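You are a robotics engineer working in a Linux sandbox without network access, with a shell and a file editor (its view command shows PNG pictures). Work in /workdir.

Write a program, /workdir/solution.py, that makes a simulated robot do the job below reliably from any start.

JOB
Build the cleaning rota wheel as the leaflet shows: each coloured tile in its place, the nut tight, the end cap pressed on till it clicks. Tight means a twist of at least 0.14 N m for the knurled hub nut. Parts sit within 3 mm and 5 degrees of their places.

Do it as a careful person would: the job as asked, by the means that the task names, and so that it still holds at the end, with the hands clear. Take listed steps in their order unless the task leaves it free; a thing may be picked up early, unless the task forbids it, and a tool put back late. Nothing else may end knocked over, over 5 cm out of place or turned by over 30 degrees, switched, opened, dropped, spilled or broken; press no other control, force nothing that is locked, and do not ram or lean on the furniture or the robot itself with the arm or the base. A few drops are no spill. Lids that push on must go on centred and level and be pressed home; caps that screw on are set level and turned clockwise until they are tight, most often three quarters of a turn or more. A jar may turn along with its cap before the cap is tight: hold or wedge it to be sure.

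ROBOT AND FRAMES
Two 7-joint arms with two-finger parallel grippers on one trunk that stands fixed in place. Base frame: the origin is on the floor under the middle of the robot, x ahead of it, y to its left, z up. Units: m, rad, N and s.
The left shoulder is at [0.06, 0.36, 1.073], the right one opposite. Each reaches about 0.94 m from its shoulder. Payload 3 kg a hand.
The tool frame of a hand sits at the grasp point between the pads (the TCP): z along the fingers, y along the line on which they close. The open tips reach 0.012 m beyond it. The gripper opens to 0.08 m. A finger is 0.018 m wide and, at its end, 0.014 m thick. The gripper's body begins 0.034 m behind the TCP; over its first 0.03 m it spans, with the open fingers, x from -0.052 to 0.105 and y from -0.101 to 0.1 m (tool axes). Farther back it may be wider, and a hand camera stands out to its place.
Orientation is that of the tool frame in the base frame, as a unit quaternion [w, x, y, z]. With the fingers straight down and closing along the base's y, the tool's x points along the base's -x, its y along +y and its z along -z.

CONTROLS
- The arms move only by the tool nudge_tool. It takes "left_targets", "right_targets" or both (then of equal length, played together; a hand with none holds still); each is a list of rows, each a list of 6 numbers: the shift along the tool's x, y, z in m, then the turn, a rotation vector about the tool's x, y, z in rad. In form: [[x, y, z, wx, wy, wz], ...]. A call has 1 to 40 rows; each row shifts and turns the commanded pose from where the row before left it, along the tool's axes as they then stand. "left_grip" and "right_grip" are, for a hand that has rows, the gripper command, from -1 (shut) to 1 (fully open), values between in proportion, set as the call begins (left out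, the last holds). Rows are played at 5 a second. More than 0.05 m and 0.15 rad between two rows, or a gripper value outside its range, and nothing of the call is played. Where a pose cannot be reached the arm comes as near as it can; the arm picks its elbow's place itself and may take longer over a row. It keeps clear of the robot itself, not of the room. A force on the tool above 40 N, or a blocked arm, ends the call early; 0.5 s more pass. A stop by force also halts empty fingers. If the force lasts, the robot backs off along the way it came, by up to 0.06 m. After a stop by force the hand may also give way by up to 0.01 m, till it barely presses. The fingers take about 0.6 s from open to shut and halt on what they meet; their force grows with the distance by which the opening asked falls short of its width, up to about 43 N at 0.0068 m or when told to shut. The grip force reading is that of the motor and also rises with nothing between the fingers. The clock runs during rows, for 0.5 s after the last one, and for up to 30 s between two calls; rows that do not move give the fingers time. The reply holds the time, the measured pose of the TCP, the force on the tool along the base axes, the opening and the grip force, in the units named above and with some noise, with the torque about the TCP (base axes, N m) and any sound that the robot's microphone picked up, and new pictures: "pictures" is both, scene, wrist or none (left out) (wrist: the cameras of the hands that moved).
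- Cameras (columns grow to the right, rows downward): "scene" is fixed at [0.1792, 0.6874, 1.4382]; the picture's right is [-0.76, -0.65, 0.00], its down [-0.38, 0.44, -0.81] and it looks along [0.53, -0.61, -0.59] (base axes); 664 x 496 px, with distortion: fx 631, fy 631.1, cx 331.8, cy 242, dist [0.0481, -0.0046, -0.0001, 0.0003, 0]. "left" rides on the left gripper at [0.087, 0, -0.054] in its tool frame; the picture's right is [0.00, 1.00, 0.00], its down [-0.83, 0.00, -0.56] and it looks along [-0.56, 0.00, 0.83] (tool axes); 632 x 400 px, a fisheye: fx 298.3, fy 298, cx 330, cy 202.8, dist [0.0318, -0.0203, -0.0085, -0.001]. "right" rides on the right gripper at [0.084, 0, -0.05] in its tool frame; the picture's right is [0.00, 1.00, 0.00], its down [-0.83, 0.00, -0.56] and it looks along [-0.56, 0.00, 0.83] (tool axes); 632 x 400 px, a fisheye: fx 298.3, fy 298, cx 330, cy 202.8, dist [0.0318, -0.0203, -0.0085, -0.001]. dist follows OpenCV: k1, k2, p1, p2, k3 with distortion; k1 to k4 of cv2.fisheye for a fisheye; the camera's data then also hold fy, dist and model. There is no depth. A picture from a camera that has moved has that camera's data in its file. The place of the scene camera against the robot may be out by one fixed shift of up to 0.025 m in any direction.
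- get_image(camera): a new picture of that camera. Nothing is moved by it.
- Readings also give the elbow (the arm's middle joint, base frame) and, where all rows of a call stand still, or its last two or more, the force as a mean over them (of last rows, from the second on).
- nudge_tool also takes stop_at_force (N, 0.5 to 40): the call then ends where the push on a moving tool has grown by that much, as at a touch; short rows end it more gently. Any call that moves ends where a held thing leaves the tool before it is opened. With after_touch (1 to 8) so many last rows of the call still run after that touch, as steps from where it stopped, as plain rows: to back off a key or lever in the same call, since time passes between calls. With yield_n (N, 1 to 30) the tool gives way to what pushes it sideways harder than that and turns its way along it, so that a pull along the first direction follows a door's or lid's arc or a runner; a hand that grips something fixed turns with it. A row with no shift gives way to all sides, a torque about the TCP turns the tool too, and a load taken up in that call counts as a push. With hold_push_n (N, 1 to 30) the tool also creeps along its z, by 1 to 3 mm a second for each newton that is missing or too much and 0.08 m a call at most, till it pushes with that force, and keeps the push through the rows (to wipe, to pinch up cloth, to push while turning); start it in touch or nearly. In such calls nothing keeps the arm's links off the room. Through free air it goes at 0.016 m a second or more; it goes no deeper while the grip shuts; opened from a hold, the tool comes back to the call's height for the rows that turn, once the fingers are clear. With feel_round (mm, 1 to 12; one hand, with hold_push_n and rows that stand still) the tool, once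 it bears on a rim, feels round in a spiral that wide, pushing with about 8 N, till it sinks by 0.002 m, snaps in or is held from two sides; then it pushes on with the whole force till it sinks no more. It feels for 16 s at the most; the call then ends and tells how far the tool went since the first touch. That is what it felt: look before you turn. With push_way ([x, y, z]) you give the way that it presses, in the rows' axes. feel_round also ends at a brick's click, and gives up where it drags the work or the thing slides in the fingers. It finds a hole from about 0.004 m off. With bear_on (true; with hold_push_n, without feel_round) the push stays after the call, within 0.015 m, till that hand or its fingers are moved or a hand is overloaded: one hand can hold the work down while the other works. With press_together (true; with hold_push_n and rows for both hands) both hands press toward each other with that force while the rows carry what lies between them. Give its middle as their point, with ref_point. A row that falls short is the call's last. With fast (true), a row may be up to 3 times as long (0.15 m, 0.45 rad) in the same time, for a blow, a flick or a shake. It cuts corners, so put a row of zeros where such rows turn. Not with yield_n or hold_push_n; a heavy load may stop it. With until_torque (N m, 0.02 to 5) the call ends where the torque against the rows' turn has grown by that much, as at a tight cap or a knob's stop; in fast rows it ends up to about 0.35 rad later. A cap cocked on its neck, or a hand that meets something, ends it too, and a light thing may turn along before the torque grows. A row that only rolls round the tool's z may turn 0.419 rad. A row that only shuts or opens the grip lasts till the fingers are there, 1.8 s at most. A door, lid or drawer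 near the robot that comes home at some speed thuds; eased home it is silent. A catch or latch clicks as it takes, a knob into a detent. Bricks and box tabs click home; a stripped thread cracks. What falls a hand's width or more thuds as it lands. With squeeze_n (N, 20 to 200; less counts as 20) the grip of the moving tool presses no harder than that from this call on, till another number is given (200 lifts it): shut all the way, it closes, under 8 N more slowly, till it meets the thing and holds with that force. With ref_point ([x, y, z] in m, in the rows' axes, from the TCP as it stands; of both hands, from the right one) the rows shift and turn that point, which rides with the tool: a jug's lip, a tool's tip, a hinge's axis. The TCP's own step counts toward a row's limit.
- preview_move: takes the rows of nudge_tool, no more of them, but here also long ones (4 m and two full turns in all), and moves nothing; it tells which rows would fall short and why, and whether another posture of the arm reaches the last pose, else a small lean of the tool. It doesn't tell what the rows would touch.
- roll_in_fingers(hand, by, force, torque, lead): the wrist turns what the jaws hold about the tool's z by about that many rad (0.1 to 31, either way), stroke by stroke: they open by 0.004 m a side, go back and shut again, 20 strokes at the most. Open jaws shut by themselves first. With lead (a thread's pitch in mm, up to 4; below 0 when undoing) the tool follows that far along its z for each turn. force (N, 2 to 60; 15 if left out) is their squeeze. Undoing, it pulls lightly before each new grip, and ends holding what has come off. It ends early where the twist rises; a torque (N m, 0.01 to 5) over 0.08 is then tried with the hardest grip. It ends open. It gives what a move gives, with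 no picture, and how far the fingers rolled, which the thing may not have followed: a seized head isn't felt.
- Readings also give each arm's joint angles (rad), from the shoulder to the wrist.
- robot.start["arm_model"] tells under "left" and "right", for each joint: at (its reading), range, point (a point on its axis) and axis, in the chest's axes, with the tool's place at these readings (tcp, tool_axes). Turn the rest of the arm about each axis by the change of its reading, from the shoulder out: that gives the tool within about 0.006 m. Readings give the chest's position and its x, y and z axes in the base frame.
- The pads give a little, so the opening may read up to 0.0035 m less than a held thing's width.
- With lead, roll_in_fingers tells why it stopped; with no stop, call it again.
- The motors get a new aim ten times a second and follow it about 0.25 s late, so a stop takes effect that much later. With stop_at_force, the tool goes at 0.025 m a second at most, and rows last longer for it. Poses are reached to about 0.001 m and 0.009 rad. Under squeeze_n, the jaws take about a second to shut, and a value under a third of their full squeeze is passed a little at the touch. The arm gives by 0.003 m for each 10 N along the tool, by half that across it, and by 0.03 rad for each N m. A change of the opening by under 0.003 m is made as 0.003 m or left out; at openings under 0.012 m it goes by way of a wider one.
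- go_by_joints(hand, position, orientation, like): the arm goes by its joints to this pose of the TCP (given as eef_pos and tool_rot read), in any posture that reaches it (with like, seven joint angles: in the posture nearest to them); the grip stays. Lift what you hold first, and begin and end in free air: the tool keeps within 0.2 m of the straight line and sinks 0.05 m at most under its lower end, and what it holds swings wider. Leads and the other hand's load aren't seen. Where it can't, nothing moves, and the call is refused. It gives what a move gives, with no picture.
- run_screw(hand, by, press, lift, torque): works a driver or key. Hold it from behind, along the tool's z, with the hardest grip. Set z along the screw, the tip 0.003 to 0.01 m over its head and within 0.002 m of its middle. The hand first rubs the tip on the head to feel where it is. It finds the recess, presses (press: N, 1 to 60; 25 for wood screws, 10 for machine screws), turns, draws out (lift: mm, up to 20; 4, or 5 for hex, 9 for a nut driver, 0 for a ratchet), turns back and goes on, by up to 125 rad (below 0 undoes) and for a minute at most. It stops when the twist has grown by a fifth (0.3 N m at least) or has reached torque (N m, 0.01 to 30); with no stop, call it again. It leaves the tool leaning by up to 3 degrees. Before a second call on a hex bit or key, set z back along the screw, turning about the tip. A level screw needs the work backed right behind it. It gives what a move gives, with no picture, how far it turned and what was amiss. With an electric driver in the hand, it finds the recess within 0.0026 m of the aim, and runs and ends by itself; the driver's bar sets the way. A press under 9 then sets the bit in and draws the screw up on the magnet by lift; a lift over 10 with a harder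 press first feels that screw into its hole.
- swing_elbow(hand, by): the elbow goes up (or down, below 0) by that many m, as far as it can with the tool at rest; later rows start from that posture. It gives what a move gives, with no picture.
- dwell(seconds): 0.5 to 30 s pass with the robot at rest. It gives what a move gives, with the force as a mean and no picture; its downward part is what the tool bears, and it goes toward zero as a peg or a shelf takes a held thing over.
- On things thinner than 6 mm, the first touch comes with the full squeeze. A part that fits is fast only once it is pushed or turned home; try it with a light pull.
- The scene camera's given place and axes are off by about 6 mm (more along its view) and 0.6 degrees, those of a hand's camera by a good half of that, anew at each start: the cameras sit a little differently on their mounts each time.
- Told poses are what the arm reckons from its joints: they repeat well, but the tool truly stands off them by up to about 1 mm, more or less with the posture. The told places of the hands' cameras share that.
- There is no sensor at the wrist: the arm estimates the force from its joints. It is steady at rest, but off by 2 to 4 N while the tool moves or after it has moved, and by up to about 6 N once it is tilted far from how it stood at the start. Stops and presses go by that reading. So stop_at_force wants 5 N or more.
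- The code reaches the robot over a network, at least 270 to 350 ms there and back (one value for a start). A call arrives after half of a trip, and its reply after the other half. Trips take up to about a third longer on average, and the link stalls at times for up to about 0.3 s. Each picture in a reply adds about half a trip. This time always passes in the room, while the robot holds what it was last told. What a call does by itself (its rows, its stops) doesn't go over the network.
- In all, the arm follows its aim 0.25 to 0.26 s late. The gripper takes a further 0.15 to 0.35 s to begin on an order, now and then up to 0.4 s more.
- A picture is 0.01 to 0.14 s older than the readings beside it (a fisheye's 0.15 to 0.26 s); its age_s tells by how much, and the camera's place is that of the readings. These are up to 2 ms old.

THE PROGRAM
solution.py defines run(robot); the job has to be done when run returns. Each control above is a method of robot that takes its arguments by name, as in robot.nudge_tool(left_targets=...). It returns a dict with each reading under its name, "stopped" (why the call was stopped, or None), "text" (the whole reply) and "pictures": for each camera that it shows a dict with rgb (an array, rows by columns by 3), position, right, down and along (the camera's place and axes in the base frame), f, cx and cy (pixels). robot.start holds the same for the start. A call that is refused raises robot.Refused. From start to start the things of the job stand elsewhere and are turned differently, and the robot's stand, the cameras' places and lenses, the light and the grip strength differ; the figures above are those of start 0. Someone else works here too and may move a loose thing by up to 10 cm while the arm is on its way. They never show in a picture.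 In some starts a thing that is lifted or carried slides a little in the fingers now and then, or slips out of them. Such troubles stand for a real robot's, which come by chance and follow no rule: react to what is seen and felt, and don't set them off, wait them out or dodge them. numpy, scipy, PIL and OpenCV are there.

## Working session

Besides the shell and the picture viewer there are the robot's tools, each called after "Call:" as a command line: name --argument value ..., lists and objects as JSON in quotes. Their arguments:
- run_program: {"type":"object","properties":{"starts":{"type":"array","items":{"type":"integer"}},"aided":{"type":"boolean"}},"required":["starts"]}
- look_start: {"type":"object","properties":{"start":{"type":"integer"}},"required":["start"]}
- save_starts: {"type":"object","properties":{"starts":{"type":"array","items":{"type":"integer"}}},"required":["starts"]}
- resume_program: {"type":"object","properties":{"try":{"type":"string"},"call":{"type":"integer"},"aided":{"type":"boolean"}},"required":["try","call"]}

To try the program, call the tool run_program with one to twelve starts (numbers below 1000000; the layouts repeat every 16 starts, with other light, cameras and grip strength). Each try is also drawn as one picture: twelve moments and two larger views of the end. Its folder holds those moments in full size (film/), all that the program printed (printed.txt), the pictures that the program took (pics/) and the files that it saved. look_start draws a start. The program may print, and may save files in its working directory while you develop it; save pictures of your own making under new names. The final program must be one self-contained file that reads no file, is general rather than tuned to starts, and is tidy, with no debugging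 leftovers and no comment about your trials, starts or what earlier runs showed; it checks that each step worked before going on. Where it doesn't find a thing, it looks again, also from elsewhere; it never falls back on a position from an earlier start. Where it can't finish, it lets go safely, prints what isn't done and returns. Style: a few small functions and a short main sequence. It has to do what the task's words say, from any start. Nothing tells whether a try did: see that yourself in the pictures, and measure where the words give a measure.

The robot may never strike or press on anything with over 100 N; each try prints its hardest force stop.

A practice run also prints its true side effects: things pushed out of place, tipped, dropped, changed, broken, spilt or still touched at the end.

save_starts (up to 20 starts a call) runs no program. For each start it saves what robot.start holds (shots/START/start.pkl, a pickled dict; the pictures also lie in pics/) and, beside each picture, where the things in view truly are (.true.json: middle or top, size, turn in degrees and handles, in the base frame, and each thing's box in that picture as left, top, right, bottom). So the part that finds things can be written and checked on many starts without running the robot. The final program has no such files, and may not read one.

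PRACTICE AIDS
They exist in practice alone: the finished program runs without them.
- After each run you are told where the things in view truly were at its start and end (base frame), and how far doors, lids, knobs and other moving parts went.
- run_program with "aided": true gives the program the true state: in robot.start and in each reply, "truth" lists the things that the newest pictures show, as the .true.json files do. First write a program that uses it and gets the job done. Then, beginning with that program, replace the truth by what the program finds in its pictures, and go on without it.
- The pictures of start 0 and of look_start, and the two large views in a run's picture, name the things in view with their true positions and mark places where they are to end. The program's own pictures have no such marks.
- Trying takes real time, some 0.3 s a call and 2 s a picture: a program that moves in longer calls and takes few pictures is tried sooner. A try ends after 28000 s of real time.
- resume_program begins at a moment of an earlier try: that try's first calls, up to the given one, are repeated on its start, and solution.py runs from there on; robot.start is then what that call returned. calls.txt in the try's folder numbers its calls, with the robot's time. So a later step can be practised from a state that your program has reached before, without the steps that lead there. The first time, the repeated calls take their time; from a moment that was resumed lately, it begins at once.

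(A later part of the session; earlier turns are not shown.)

Call:
run_program --starts '[86,95,96,97,98,99,100,101,102,103,104,105]' --aided false

```text
start 86: the program ran to its end; ended at 1025 s after 398 calls; force stops 0; side effects: none; picture: runs/035_start86/film.png
truly, at the start (base frame, m): rota base middle [0.766, 0.052, 0.79], turned -90.0 degrees; red chore tile middle [0.764, 0.265, 0.748], turned -86.0 degrees; yellow chore tile middle [0.595, 0.328, 0.748], turned -92.0 degrees; blue chore tile middle [0.686, -0.194, 0.748], turned -98.0 degrees; orange chore tile middle [0.761, -0.194, 0.748], turned -84.0 degrees; green chore tile middle [0.682, 0.329, 0.748], turned -98.0 degrees; purple chore tile middle [0.573, -0.093, 0.748], turned -108.0 degrees; spacer bush middle [0.881, -0.123, 0.749], turned -112.0 degrees; room number wheel middle [0.939, 0.269, 0.749], turned -88.0 degrees; week disc middle [0.844, -0.23, 0.746], turned -112.0 degrees; brass collar middle [0.84, 0.227, 0.745], turned -82.0 degrees; knurled hub nut middle [0.724, -0.334, 0.748], turned -64.0 degrees; end cap middle [0.603, -0.186, 0.748], turned -83.0 degrees
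truly, at the end (base frame, m): rota base middle [0.741, 0.051, 0.79], turned -88.0 degrees; red chore tile middle [0.67, 0.047, 0.762], turned -88.0 degrees; yellow chore tile middle [0.714, -0.022, 0.762], turned -28.0 degrees; blue chore tile middle [0.796, -0.019, 0.762], turned 32.0 degrees; orange chore tile middle [0.835, 0.054, 0.762], turned 92.0 degrees; green chore tile middle [0.791, 0.124, 0.762], turned 152.0 degrees; purple chore tile middle [0.709, 0.121, 0.762], turned -148.0 degrees; room number wheel middle [0.753, 0.051, 0.781], turned -88.0 degrees; week disc middle [0.753, 0.051, 0.797], turned -89.0 degrees; brass collar middle [0.753, 0.051, 0.808], turned -89.0 degrees; knurled hub nut middle [0.753, 0.051, 0.822], turned -21.0 degrees; end cap middle [0.753, 0.051, 0.841], turned -96.0 degrees
the blue tile slipped out on its way; looking again

start 95: the program ran to its end; ended at 946 s after 373 calls; force stops 0; side effects: none; picture: runs/035_start95/film.png
truly, at the start (base frame, m): rota base middle [0.722, 0.051, 0.79], turned -97.0 degrees; red chore tile middle [0.76, 0.293, 0.748], turned -99.0 degrees; yellow chore tile middle [0.602, 0.299, 0.748], turned -107.0 degrees; blue chore tile middle [0.681, -0.208, 0.748], turned -96.0 degrees; orange chore tile middle [0.766, -0.196, 0.748], turned -96.0 degrees; green chore tile middle [0.681, 0.271, 0.748], turned -91.0 degrees; purple chore tile middle [0.601, -0.211, 0.748], turned -105.0 degrees; spacer bush middle [0.835, -0.183, 0.749], turned -97.0 degrees; room number wheel middle [0.937, 0.362, 0.749], turned -88.0 degrees; week disc middle [0.876, -0.258, 0.746], turned -54.0 degrees; brass collar middle [0.837, 0.261, 0.745], turned -90.0 degrees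; knurled hub nut middle [0.76, -0.336, 0.748], turned -70.0 degrees; end cap middle [0.683, -0.345, 0.748], turned -113.0 degrees
truly, at the end (base frame, m): rota base middle [0.629, 0.059, 0.79], turned -97.0 degrees; red chore tile middle [0.559, 0.067, 0.762], turned -97.0 degrees; yellow chore tile middle [0.591, -0.007, 0.762], turned -37.0 degrees; blue chore tile middle [0.672, -0.018, 0.762], turned 23.0 degrees; orange chore tile middle [0.722, 0.047, 0.762], turned 82.0 degrees; green chore tile middle [0.69, 0.123, 0.762], turned 143.0 degrees; purple chore tile middle [0.609, 0.134, 0.762], turned -157.0 degrees; room number wheel middle [0.641, 0.057, 0.781], turned -97.0 degrees; week disc middle [0.641, 0.057, 0.797], turned -98.0 degrees; brass collar middle [0.641, 0.057, 0.808], turned -83.0 degrees; knurled hub nut middle [0.64, 0.057, 0.822], turned -41.0 degrees; end cap middle [0.64, 0.057, 0.841], turned -67.0 degrees
the room number wheel slipped out on its way; looking again

start 96: the program ran to its end; ended at 926 s after 358 calls; force stops 0; side effects: none; picture: runs/035_start96/film.png
truly, at the start (base frame, m): rota base middle [0.681, 0.038, 0.79], turned -91.0 degrees; red chore tile middle [0.756, 0.269, 0.748], turned -89.0 degrees; yellow chore tile middle [0.597, 0.328, 0.748], turned -118.0 degrees; blue chore tile middle [0.674, -0.193, 0.748], turned -90.0 degrees; orange chore tile middle [0.762, -0.176, 0.748], turned -90.0 degrees; green chore tile middle [0.687, 0.269, 0.748], turned -91.0 degrees; purple chore tile middle [0.593, -0.204, 0.748], turned -102.0 degrees; spacer bush middle [0.853, -0.138, 0.749], turned -113.0 degrees; room number wheel middle [0.884, 0.345, 0.749], turned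 -83.0 degrees; week disc middle [0.837, -0.287, 0.746], turned -86.0 degrees; brass collar middle [0.862, 0.217, 0.745], turned -108.0 degrees; knurled hub nut middle [0.839, -0.212, 0.748], turned -88.0 degrees; end cap middle [0.572, -0.318, 0.748], turned -55.0 degrees; leaflet middle [1.015, -0.002, 0.873], turned -88.0 degrees
truly, at the end (base frame, m): rota base middle [0.679, 0.037, 0.79], turned -91.0 degrees; red chore tile middle [0.609, 0.038, 0.762], turned -91.0 degrees; yellow chore tile middle [0.649, -0.033, 0.762], turned -31.0 degrees; blue chore tile middle [0.731, -0.034, 0.762], turned 30.0 degrees; orange chore tile middle [0.773, 0.036, 0.762], turned 89.0 degrees; green chore tile middle [0.733, 0.108, 0.762], turned 149.0 degrees; purple chore tile middle [0.651, 0.11, 0.762], turned -151.0 degrees; room number wheel middle [0.691, 0.037, 0.781], turned -91.0 degrees; week disc middle [0.691, 0.038, 0.797], turned -92.0 degrees; brass collar middle [0.691, 0.037, 0.808], turned -107.0 degrees; knurled hub nut middle [0.691, 0.037, 0.822], turned -80.0 degrees; end cap middle [0.691, 0.037, 0.841], turned -60.0 degrees
the orange tile slipped out on its way; looking again

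start 97: the program ran to its end; ended at 887 s after 359 calls; force stops 0; side effects: none; picture: runs/035_start97/film.png
truly, at the start (base frame, m): rota base middle [0.689, 0.061, 0.79], turned -96.0 degrees; red chore tile middle [0.764, 0.313, 0.748], turned -93.0 degrees; yellow chore tile middle [0.587, 0.285, 0.748], turned -92.0 degrees; blue chore tile middle [0.687, -0.173, 0.748], turned -102.0 degrees; orange chore tile middle [0.772, -0.168, 0.748], turned -75.0 degrees; green chore tile middle [0.696, 0.31, 0.748], turned -89.0 degrees; purple chore tile middle [0.582, -0.167, 0.748], turned -71.0 degrees; spacer bush middle [0.845, -0.134, 0.749], turned -98.0 degrees; room number wheel middle [0.902, 0.369, 0.749], turned -72.0 degrees; week disc middle [0.823, -0.286, 0.746], turned -108.0 degrees; brass collar middle [0.866, 0.107, 0.745], turned -105.0 degrees; knurled hub nut middle [0.733, -0.29, 0.748], turned -117.0 degrees; end cap middle [0.618, -0.334, 0.748], turned -109.0 degrees
truly, at the end (base frame, m): rota base middle [0.687, 0.06, 0.79], turned -98.0 degrees; red chore tile middle [0.618, 0.07, 0.762], turned -98.0 degrees; yellow chore tile middle [0.649, -0.007, 0.762], turned -38.0 degrees; blue chore tile middle [0.73, -0.017, 0.762], turned 22.0 degrees; orange chore tile middle [0.781, 0.048, 0.762], turned 82.0 degrees; green chore tile middle [0.749, 0.124, 0.762], turned 142.0 degrees; purple chore tile middle [0.668, 0.135, 0.762], turned -158.0 degrees; room number wheel middle [0.699, 0.058, 0.781], turned -98.0 degrees; week disc middle [0.7, 0.059, 0.797], turned -98.0 degrees; brass collar middle [0.699, 0.059, 0.808], turned -116.0 degrees; knurled hub nut middle [0.699, 0.059, 0.822], turned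 -124.0 degrees; end cap middle [0.699, 0.059, 0.841], turned -58.0 degrees

start 98: the program ran to its end; ended at 840 s after 326 calls; force stops 0; side effects: none; picture: runs/035_start98/film.png
truly, at the start (base frame, m): rota base middle [0.684, 0.045, 0.79], turned -96.0 degrees; red chore tile middle [0.759, 0.298, 0.748], turned -80.0 degrees; yellow chore tile middle [0.573, 0.277, 0.748], turned -112.0 degrees; blue chore tile middle [0.696, -0.185, 0.748], turned -91.0 degrees; orange chore tile middle [0.767, -0.191, 0.748], turned -86.0 degrees; green chore tile middle [0.681, 0.3, 0.748], turned -84.0 degrees; purple chore tile middle [0.623, -0.192, 0.748], turned -83.0 degrees; spacer bush middle [0.88, -0.112, 0.749], turned -112.0 degrees; room number wheel middle [0.89, 0.368, 0.749], turned -105.0 degrees; week disc middle [0.849, -0.277, 0.746], turned -97.0 degrees; brass collar middle [0.832, 0.23, 0.745], turned -86.0 degrees; knurled hub nut middle [0.857, -0.183, 0.748], turned -98.0 degrees; end cap middle [0.555, -0.198, 0.748], turned -104.0 degrees
truly, at the end (base frame, m): rota base middle [0.682, 0.045, 0.79], turned -96.0 degrees; red chore tile middle [0.613, 0.051, 0.762], turned -96.0 degrees; yellow chore tile middle [0.646, -0.023, 0.762], turned -36.0 degrees; blue chore tile middle [0.728, -0.031, 0.762], turned 24.0 degrees; orange chore tile middle [0.776, 0.036, 0.762], turned 85.0 degrees; green chore tile middle [0.742, 0.11, 0.762], turned 144.0 degrees; purple chore tile middle [0.66, 0.119, 0.762], turned -156.0 degrees; room number wheel middle [0.694, 0.043, 0.781], turned -95.0 degrees; week disc middle [0.694, 0.044, 0.797], turned -97.0 degrees; brass collar middle [0.694, 0.044, 0.808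], turned -89.0 degrees; knurled hub nut middle [0.694, 0.043, 0.822], turned -134.0 degrees; end cap middle [0.694, 0.043, 0.841], turned -104.0 degrees

start 99: the program ran to its end; ended at 993 s after 359 calls; force stops 0; side effects: none; picture: runs/035_start99/film.png
truly, at the start (base frame, m): rota base middle [0.7, 0.052, 0.79], turned -86.0 degrees; red chore tile middle [0.773, 0.289, 0.748], turned -83.0 degrees; yellow chore tile middle [0.598, 0.285, 0.748], turned -97.0 degrees; blue chore tile middle [0.693, -0.199, 0.748], turned -88.0 degrees; orange chore tile middle [0.772, -0.183, 0.748], turned -95.0 degrees; green chore tile middle [0.679, 0.269, 0.748], turned -95.0 degrees; purple chore tile middle [0.612, -0.18, 0.748], turned -97.0 degrees; spacer bush middle [0.877, -0.049, 0.749], turned -89.0 degrees; room number wheel middle [0.899, 0.344, 0.749], turned -94.0 degrees; week disc middle [0.845, -0.231, 0.746], turned -88.0 degrees; brass collar middle [0.882, 0.146, 0.745], turned -97.0 degrees; knurled hub nut middle [0.801, -0.336, 0.748], turned -75.0 degrees; end cap middle [0.664, -0.288, 0.748], turned -88.0 degrees
truly, at the end (base frame, m): rota base middle [0.698, 0.048, 0.79], turned -87.0 degrees; red chore tile middle [0.629, 0.044, 0.762], turned -87.0 degrees; yellow chore tile middle [0.674, -0.024, 0.762], turned -26.0 degrees; blue chore tile middle [0.756, -0.02, 0.762], turned 33.0 degrees; orange chore tile middle [0.792, 0.054, 0.762], turned 93.0 degrees; green chore tile middle [0.747, 0.122, 0.762], turned 153.0 degrees; purple chore tile middle [0.665, 0.118, 0.762], turned -147.0 degrees; room number wheel middle [0.71, 0.048, 0.781], turned -87.0 degrees; week disc middle [0.71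, 0.048, 0.797], turned -87.0 degrees; brass collar middle [0.71, 0.049, 0.808], turned -123.0 degrees; knurled hub nut middle [0.71, 0.049, 0.822], turned -44.0 degrees; end cap middle [0.71, 0.049, 0.842], turned -96.0 degrees
the red tile is not where it was; looking again

start 100: the program ran to its end; ended at 1156 s after 453 calls; force stops 0; side effects: none; picture: runs/035_start100/film.png
truly, at the start (base frame, m): rota base middle [0.736, 0.055, 0.79], turned -88.0 degrees; red chore tile middle [0.784, 0.307, 0.748], turned -87.0 degrees; yellow chore tile middle [0.602, 0.331, 0.748], turned -87.0 degrees; blue chore tile middle [0.696, -0.181, 0.748], turned -95.0 degrees; orange chore tile middle [0.77, -0.164, 0.748], turned -94.0 degrees; green chore tile middle [0.702, 0.305, 0.748], turned -71.0 degrees; purple chore tile middle [0.603, -0.19, 0.748], turned -75.0 degrees; spacer bush middle [0.832, -0.144, 0.749], turned -84.0 degrees; room number wheel middle [0.944, 0.291, 0.749], turned -91.0 degrees; week disc middle [0.861, -0.227, 0.746], turned -98.0 degrees; brass collar middle [0.847, 0.229, 0.745], turned -97.0 degrees; knurled hub nut middle [0.777, -0.303, 0.748], turned -91.0 degrees; end cap middle [0.622, -0.302, 0.748], turned -88.0 degrees
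truly, at the end (base frame, m): rota base middle [0.732, 0.055, 0.79], turned -89.0 degrees; red chore tile middle [0.662, 0.053, 0.762], turned -89.0 degrees; yellow chore tile middle [0.705, -0.017, 0.762], turned -29.0 degrees; blue chore tile middle [0.787, -0.015, 0.762], turned 31.0 degrees; orange chore tile middle [0.827, 0.057, 0.762], turned 91.0 degrees; green chore tile middle [0.784, 0.128, 0.762], turned 151.0 degrees; purple chore tile middle [0.701, 0.126, 0.762], turned -149.0 degrees; room number wheel middle [0.745, 0.056, 0.781], turned -89.0 degrees; week disc middle [0.745, 0.056, 0.797], turned -89.0 degrees; brass collar middle [0.745, 0.056, 0.808], turned -102.0 degrees; knurled hub nut middle [0.744, 0.056, 0.822], turned -85.0 degrees; end cap middle [0.744, 0.056, 0.841], turned -97.0 degrees
the blue tile is not where it was; looking again
the blue tile slipped out on its way; looking again
the week disc slipped out on its way; looking again

start 101: the program ran to its end; ended at 2883 s after 1190 calls; force stops 4, the hardest at 40 N; side effects: none; picture: runs/035_start101/film.png
truly, at the start (base frame, m): rota base middle [0.751, 0.044, 0.79], turned -86.0 degrees; red chore tile middle [0.758, 0.261, 0.748], turned -94.0 degrees; yellow chore tile middle [0.581, 0.291, 0.748], turned -72.0 degrees; blue chore tile middle [0.69, -0.178, 0.748], turned -88.0 degrees; orange chore tile middle [0.762, -0.184, 0.748], turned -96.0 degrees; green chore tile middle [0.679, 0.31, 0.748], turned -86.0 degrees; purple chore tile middle [0.573, -0.105, 0.748], turned -90.0 degrees; spacer bush middle [0.85, -0.173, 0.749], turned -58.0 degrees; room number wheel middle [0.899, 0.372, 0.749], turned -83.0 degrees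; week disc middle [0.833, -0.291, 0.746], turned -86.0 degrees; brass collar middle [0.904, 0.221, 0.745], turned -107.0 degrees; knurled hub nut middle [0.74, -0.288, 0.748], turned -58.0 degrees; end cap middle [0.609, -0.29, 0.748], turned -108.0 degrees
truly, at the end (base frame, m): rota base middle [0.66, 0.049, 0.79], turned -84.0 degrees; red chore tile middle [0.59, 0.041, 0.762], turned -84.0 degrees; yellow chore tile middle [0.639, -0.025, 0.762], turned -24.0 degrees; blue chore tile middle [0.72, -0.017, 0.762], turned 36.0 degrees; orange chore tile middle [0.754, 0.058, 0.762], turned 96.0 degrees; green chore tile middle [0.706, 0.126, 0.762], turned 156.0 degrees; purple chore tile middle [0.624, 0.117, 0.762], turned -144.0 degrees; room number wheel middle [0.671, 0.05, 0.781], turned -84.0 degrees; week disc middle [0.671, 0.05, 0.797], turned -84.0 degrees; brass collar middle [0.672, 0.05, 0.808], turned -131.0 degrees; knurled hub nut middle [0.672, 0.05, 0.822], turned -65.0 degrees; end cap middle [0.536, 0.219, 0.748], turned 46.0 degrees
the yellow tile slid in the fingers; looking again
the yellow tile slipped out on its way; looking again
the green tile slipped out on its way; looking again
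the green tile slipped out on its way; looking again
the brass collar slipped out on its way; looking again
the end cap is not where it was; looking again
the end cap is not where it was put; looking again
no hand can get at the end cap; looking again
no hand can get at the end cap; looking again
no hand can get at the end cap; looking again
no hand can get at the end cap; looking again
no hand can get at the end cap; looking again
Stopped because no hand can get at the end cap. Not done: end cap not in place, cap not clicked on.

start 102: the program ran to its end; ended at 942 s after 379 calls; force stops 0; side effects: none; picture: runs/035_start102/film.png
truly, at the start (base frame, m): rota base middle [0.766, 0.052, 0.79], turned -90.0 degrees; red chore tile middle [0.764, 0.265, 0.748], turned -86.0 degrees; yellow chore tile middle [0.595, 0.328, 0.748], turned -92.0 degrees; blue chore tile middle [0.686, -0.194, 0.748], turned -98.0 degrees; orange chore tile middle [0.761, -0.194, 0.748], turned -84.0 degrees; green chore tile middle [0.682, 0.329, 0.748], turned -98.0 degrees; purple chore tile middle [0.573, -0.093, 0.748], turned -108.0 degrees; spacer bush middle [0.881, -0.123, 0.749], turned -112.0 degrees; room number wheel middle [0.939, 0.269, 0.749], turned -88.0 degrees; week disc middle [0.844, -0.23, 0.746], turned -112.0 degrees; brass collar middle [0.84, 0.227, 0.745], turned -82.0 degrees; knurled hub nut middle [0.724, -0.334, 0.748], turned -64.0 degrees; end cap middle [0.603, -0.186, 0.748], turned -83.0 degrees
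truly, at the end (base frame, m): rota base middle [0.741, 0.052, 0.79], turned -88.0 degrees; red chore tile middle [0.67, 0.049, 0.762], turned -88.0 degrees; yellow chore tile middle [0.714, -0.021, 0.762], turned -28.0 degrees; blue chore tile middle [0.796, -0.018, 0.762], turned 32.0 degrees; orange chore tile middle [0.835, 0.055, 0.762], turned 92.0 degrees; green chore tile middle [0.791, 0.125, 0.762], turned 152.0 degrees; purple chore tile middle [0.708, 0.122, 0.762], turned -148.0 degrees; room number wheel middle [0.753, 0.052, 0.781], turned -86.0 degrees; week disc middle [0.753, 0.052, 0.797], turned -87.0 degrees; brass collar middle [0.753, 0.052, 0.808], turned -84.0 degrees; knurled hub nut middle [0.753, 0.052, 0.822], turned -34.0 degrees; end cap middle [0.753, 0.052, 0.841], turned -93.0 degrees

start 103: the program ran to its end; ended at 1381 s after 545 calls; force stops 0; side effects: none; picture: runs/035_start103/film.png
truly, at the start (base frame, m): rota base middle [0.711, 0.041, 0.79], turned -82.0 degrees; red chore tile middle [0.767, 0.328, 0.748], turned -69.0 degrees; yellow chore tile middle [0.592, 0.325, 0.748], turned -55.0 degrees; blue chore tile middle [0.688, -0.193, 0.748], turned -77.0 degrees; orange chore tile middle [0.785, -0.183, 0.748], turned -89.0 degrees; green chore tile middle [0.686, 0.305, 0.748], turned -90.0 degrees; purple chore tile middle [0.581, -0.201, 0.748], turned -98.0 degrees; spacer bush middle [0.861, -0.141, 0.749], turned -97.0 degrees; room number wheel middle [0.92, 0.379, 0.749], turned -121.0 degrees; week disc middle [0.852, -0.23, 0.746], turned -90.0 degrees; brass collar middle [0.774, 0.234, 0.745], turned -63.0 degrees; knurled hub nut middle [0.746, -0.329, 0.748],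 turned -93.0 degrees; end cap middle [0.643, -0.3, 0.748], turned -79.0 degrees
truly, at the end (base frame, m): rota base middle [0.709, 0.041, 0.79], turned -82.0 degrees; red chore tile middle [0.64, 0.032, 0.762], turned -82.0 degrees; yellow chore tile middle [0.69, -0.034, 0.762], turned -22.0 degrees; blue chore tile middle [0.771, -0.023, 0.762], turned 38.0 degrees; orange chore tile middle [0.802, 0.054, 0.762], turned 97.0 degrees; green chore tile middle [0.752, 0.118, 0.762], turned 158.0 degrees; purple chore tile middle [0.671, 0.108, 0.762], turned -142.0 degrees; room number wheel middle [0.721, 0.042, 0.781], turned -142.0 degrees; week disc middle [0.721, 0.042, 0.797], turned -84.0 degrees; brass collar middle [0.721, 0.042, 0.808], turned -64.0 degrees; knurled hub nut middle [0.721, 0.042, 0.822], turned -97.0 degrees; end cap middle [0.721, 0.042, 0.842], turned -88.0 degrees
the yellow tile slipped out on its way; looking again
the red tile slipped out on its way; looking again
the orange tile slipped out on its way; looking again
the orange tile slipped out on its way; looking again

start 104: the program ran to its end; ended at 968 s after 375 calls; force stops 0; side effects: none; picture: runs/035_start104/film.png
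truly, at the start (base frame, m): rota base middle [0.76, 0.057, 0.79], turned -98.0 degrees; red chore tile middle [0.773, 0.282, 0.748], turned -97.0 degrees; yellow chore tile middle [0.586, 0.314, 0.748], turned -95.0 degrees; blue chore tile middle [0.676, -0.193, 0.748], turned -89.0 degrees; orange chore tile middle [0.744, -0.173, 0.748], turned -93.0 degrees; green chore tile middle [0.669, 0.298, 0.748], turned -92.0 degrees; purple chore tile middle [0.569, -0.182, 0.748], turned -80.0 degrees; spacer bush middle [0.824, -0.143, 0.749], turned -99.0 degrees; room number wheel middle [0.812, 0.425, 0.749], turned -90.0 degrees; week disc middle [0.828, -0.235, 0.746], turned -81.0 degrees; brass collar middle [0.856, 0.255, 0.745], turned -103.0 degrees; knurled hub nut middle [0.756, -0.311, 0.748], turned -102.0 degrees; end cap middle [0.706, -0.291, 0.748], turned -111.0 degrees
truly, at the end (base frame, m): rota base middle [0.739, 0.061, 0.79], turned -108.0 degrees; red chore tile middle [0.672, 0.082, 0.762], turned -108.0 degrees; yellow chore tile middle [0.688, 0.002, 0.762], turned -48.0 degrees; blue chore tile middle [0.766, -0.024, 0.762], turned 12.0 degrees; orange chore tile middle [0.828, 0.03, 0.762], turned 72.0 degrees; green chore tile middle [0.811, 0.112, 0.762], turned 132.0 degrees; purple chore tile middle [0.733, 0.138, 0.762], turned -168.0 degrees; room number wheel middle [0.75, 0.056, 0.781], turned -109.0 degrees; week disc middle [0.75, 0.057, 0.797], turned -109.0 degrees; brass collar middle [0.75, 0.057, 0.808], turned -112.0 degrees; knurled hub nut middle [0.75, 0.057, 0.822], turned -74.0 degrees; end cap middle [0.75, 0.057, 0.841], turned -120.0 degrees
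the red tile is not where it was; looking again

start 105: the program ran to its end; ended at 918 s after 362 calls; force stops 0; side effects: none; picture: runs/035_start105/film.png
truly, at the start (base frame, m): rota base middle [0.682, 0.052, 0.79], turned -85.0 degrees; red chore tile middle [0.774, 0.302, 0.748], turned -101.0 degrees; yellow chore tile middle [0.573, 0.294, 0.748], turned -83.0 degrees; blue chore tile middle [0.692, -0.199, 0.748], turned -88.0 degrees; orange chore tile middle [0.771, -0.182, 0.748], turned -105.0 degrees; green chore tile middle [0.682, 0.318, 0.748], turned -77.0 degrees; purple chore tile middle [0.588, -0.215, 0.748], turned -92.0 degrees; spacer bush middle [0.856, -0.137, 0.749], turned -80.0 degrees; room number wheel middle [0.937, 0.36, 0.749], turned -58.0 degrees; week disc middle [0.857, -0.247, 0.746], turned -80.0 degrees; brass collar middle [0.855, 0.212, 0.745], turned -65.0 degrees; knurled hub nut middle [0.73, -0.341, 0.748], turned -93.0 degrees; end cap middle [0.637, -0.331, 0.748], turned -124.0 degrees
truly, at the end (base frame, m): rota base middle [0.682, 0.051, 0.79], turned -86.0 degrees; red chore tile middle [0.612, 0.046, 0.762], turned -85.0 degrees; yellow chore tile middle [0.659, -0.022, 0.762], turned -26.0 degrees; blue chore tile middle [0.74, -0.015, 0.762], turned 35.0 degrees; orange chore tile middle [0.775, 0.059, 0.762], turned 94.0 degrees; green chore tile middle [0.729, 0.127, 0.762], turned 154.0 degrees; purple chore tile middle [0.648, 0.12, 0.762], turned -145.0 degrees; room number wheel middle [0.693, 0.053, 0.781], turned -25.0 degrees; week disc middle [0.693, 0.053, 0.797], turned -87.0 degrees; brass collar middle [0.694, 0.052, 0.808], turned -66.0 degrees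; knurled hub nut middle [0.694, 0.052, 0.822], turned -50.0 degrees; end cap middle [0.694, 0.052, 0.841], turned -81.0 degrees
the yellow tile is not where it was; looking again
```

```bash
cd /workdir && md5sum solution.py && ls runs/035_start101 && cat runs/035_start101/printed.txt && wc -l runs/035_start101/calls.txt && ls runs/035_start101/pics | wc -l && head -5 runs/035_start101/calls.txt | cut -c1-400
```

```text
f954141b1132b8439acc25dd36aff754  solution.py
calls.txt
film
film.png
pics
printed.txt
solution.py
the yellow tile slid in the fingers; looking again
the yellow tile slipped out on its way; looking again
the green tile slipped out on its way; looking again
the green tile slipped out on its way; looking again
the brass collar slipped out on its way; looking again
the end cap is not where it was; looking again
the end cap is not where it was put; looking again
no hand can get at the end cap; looking again
no hand can get at the end cap; looking again
no hand can get at the end cap; looking again
no hand can get at the end cap; looking again
no hand can get at the end cap; looking again
Stopped because no hand can get at the end cap. Not done: end cap not in place, cap not clicked on.
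1190 runs/035_start101/calls.txt
508
1 2.6 s go_by_joints
2 5.7 s go_by_joints
3 7.4 s nudge_tool
4 9.9 s go_by_joints
5 10.9 s nudge_tool
```

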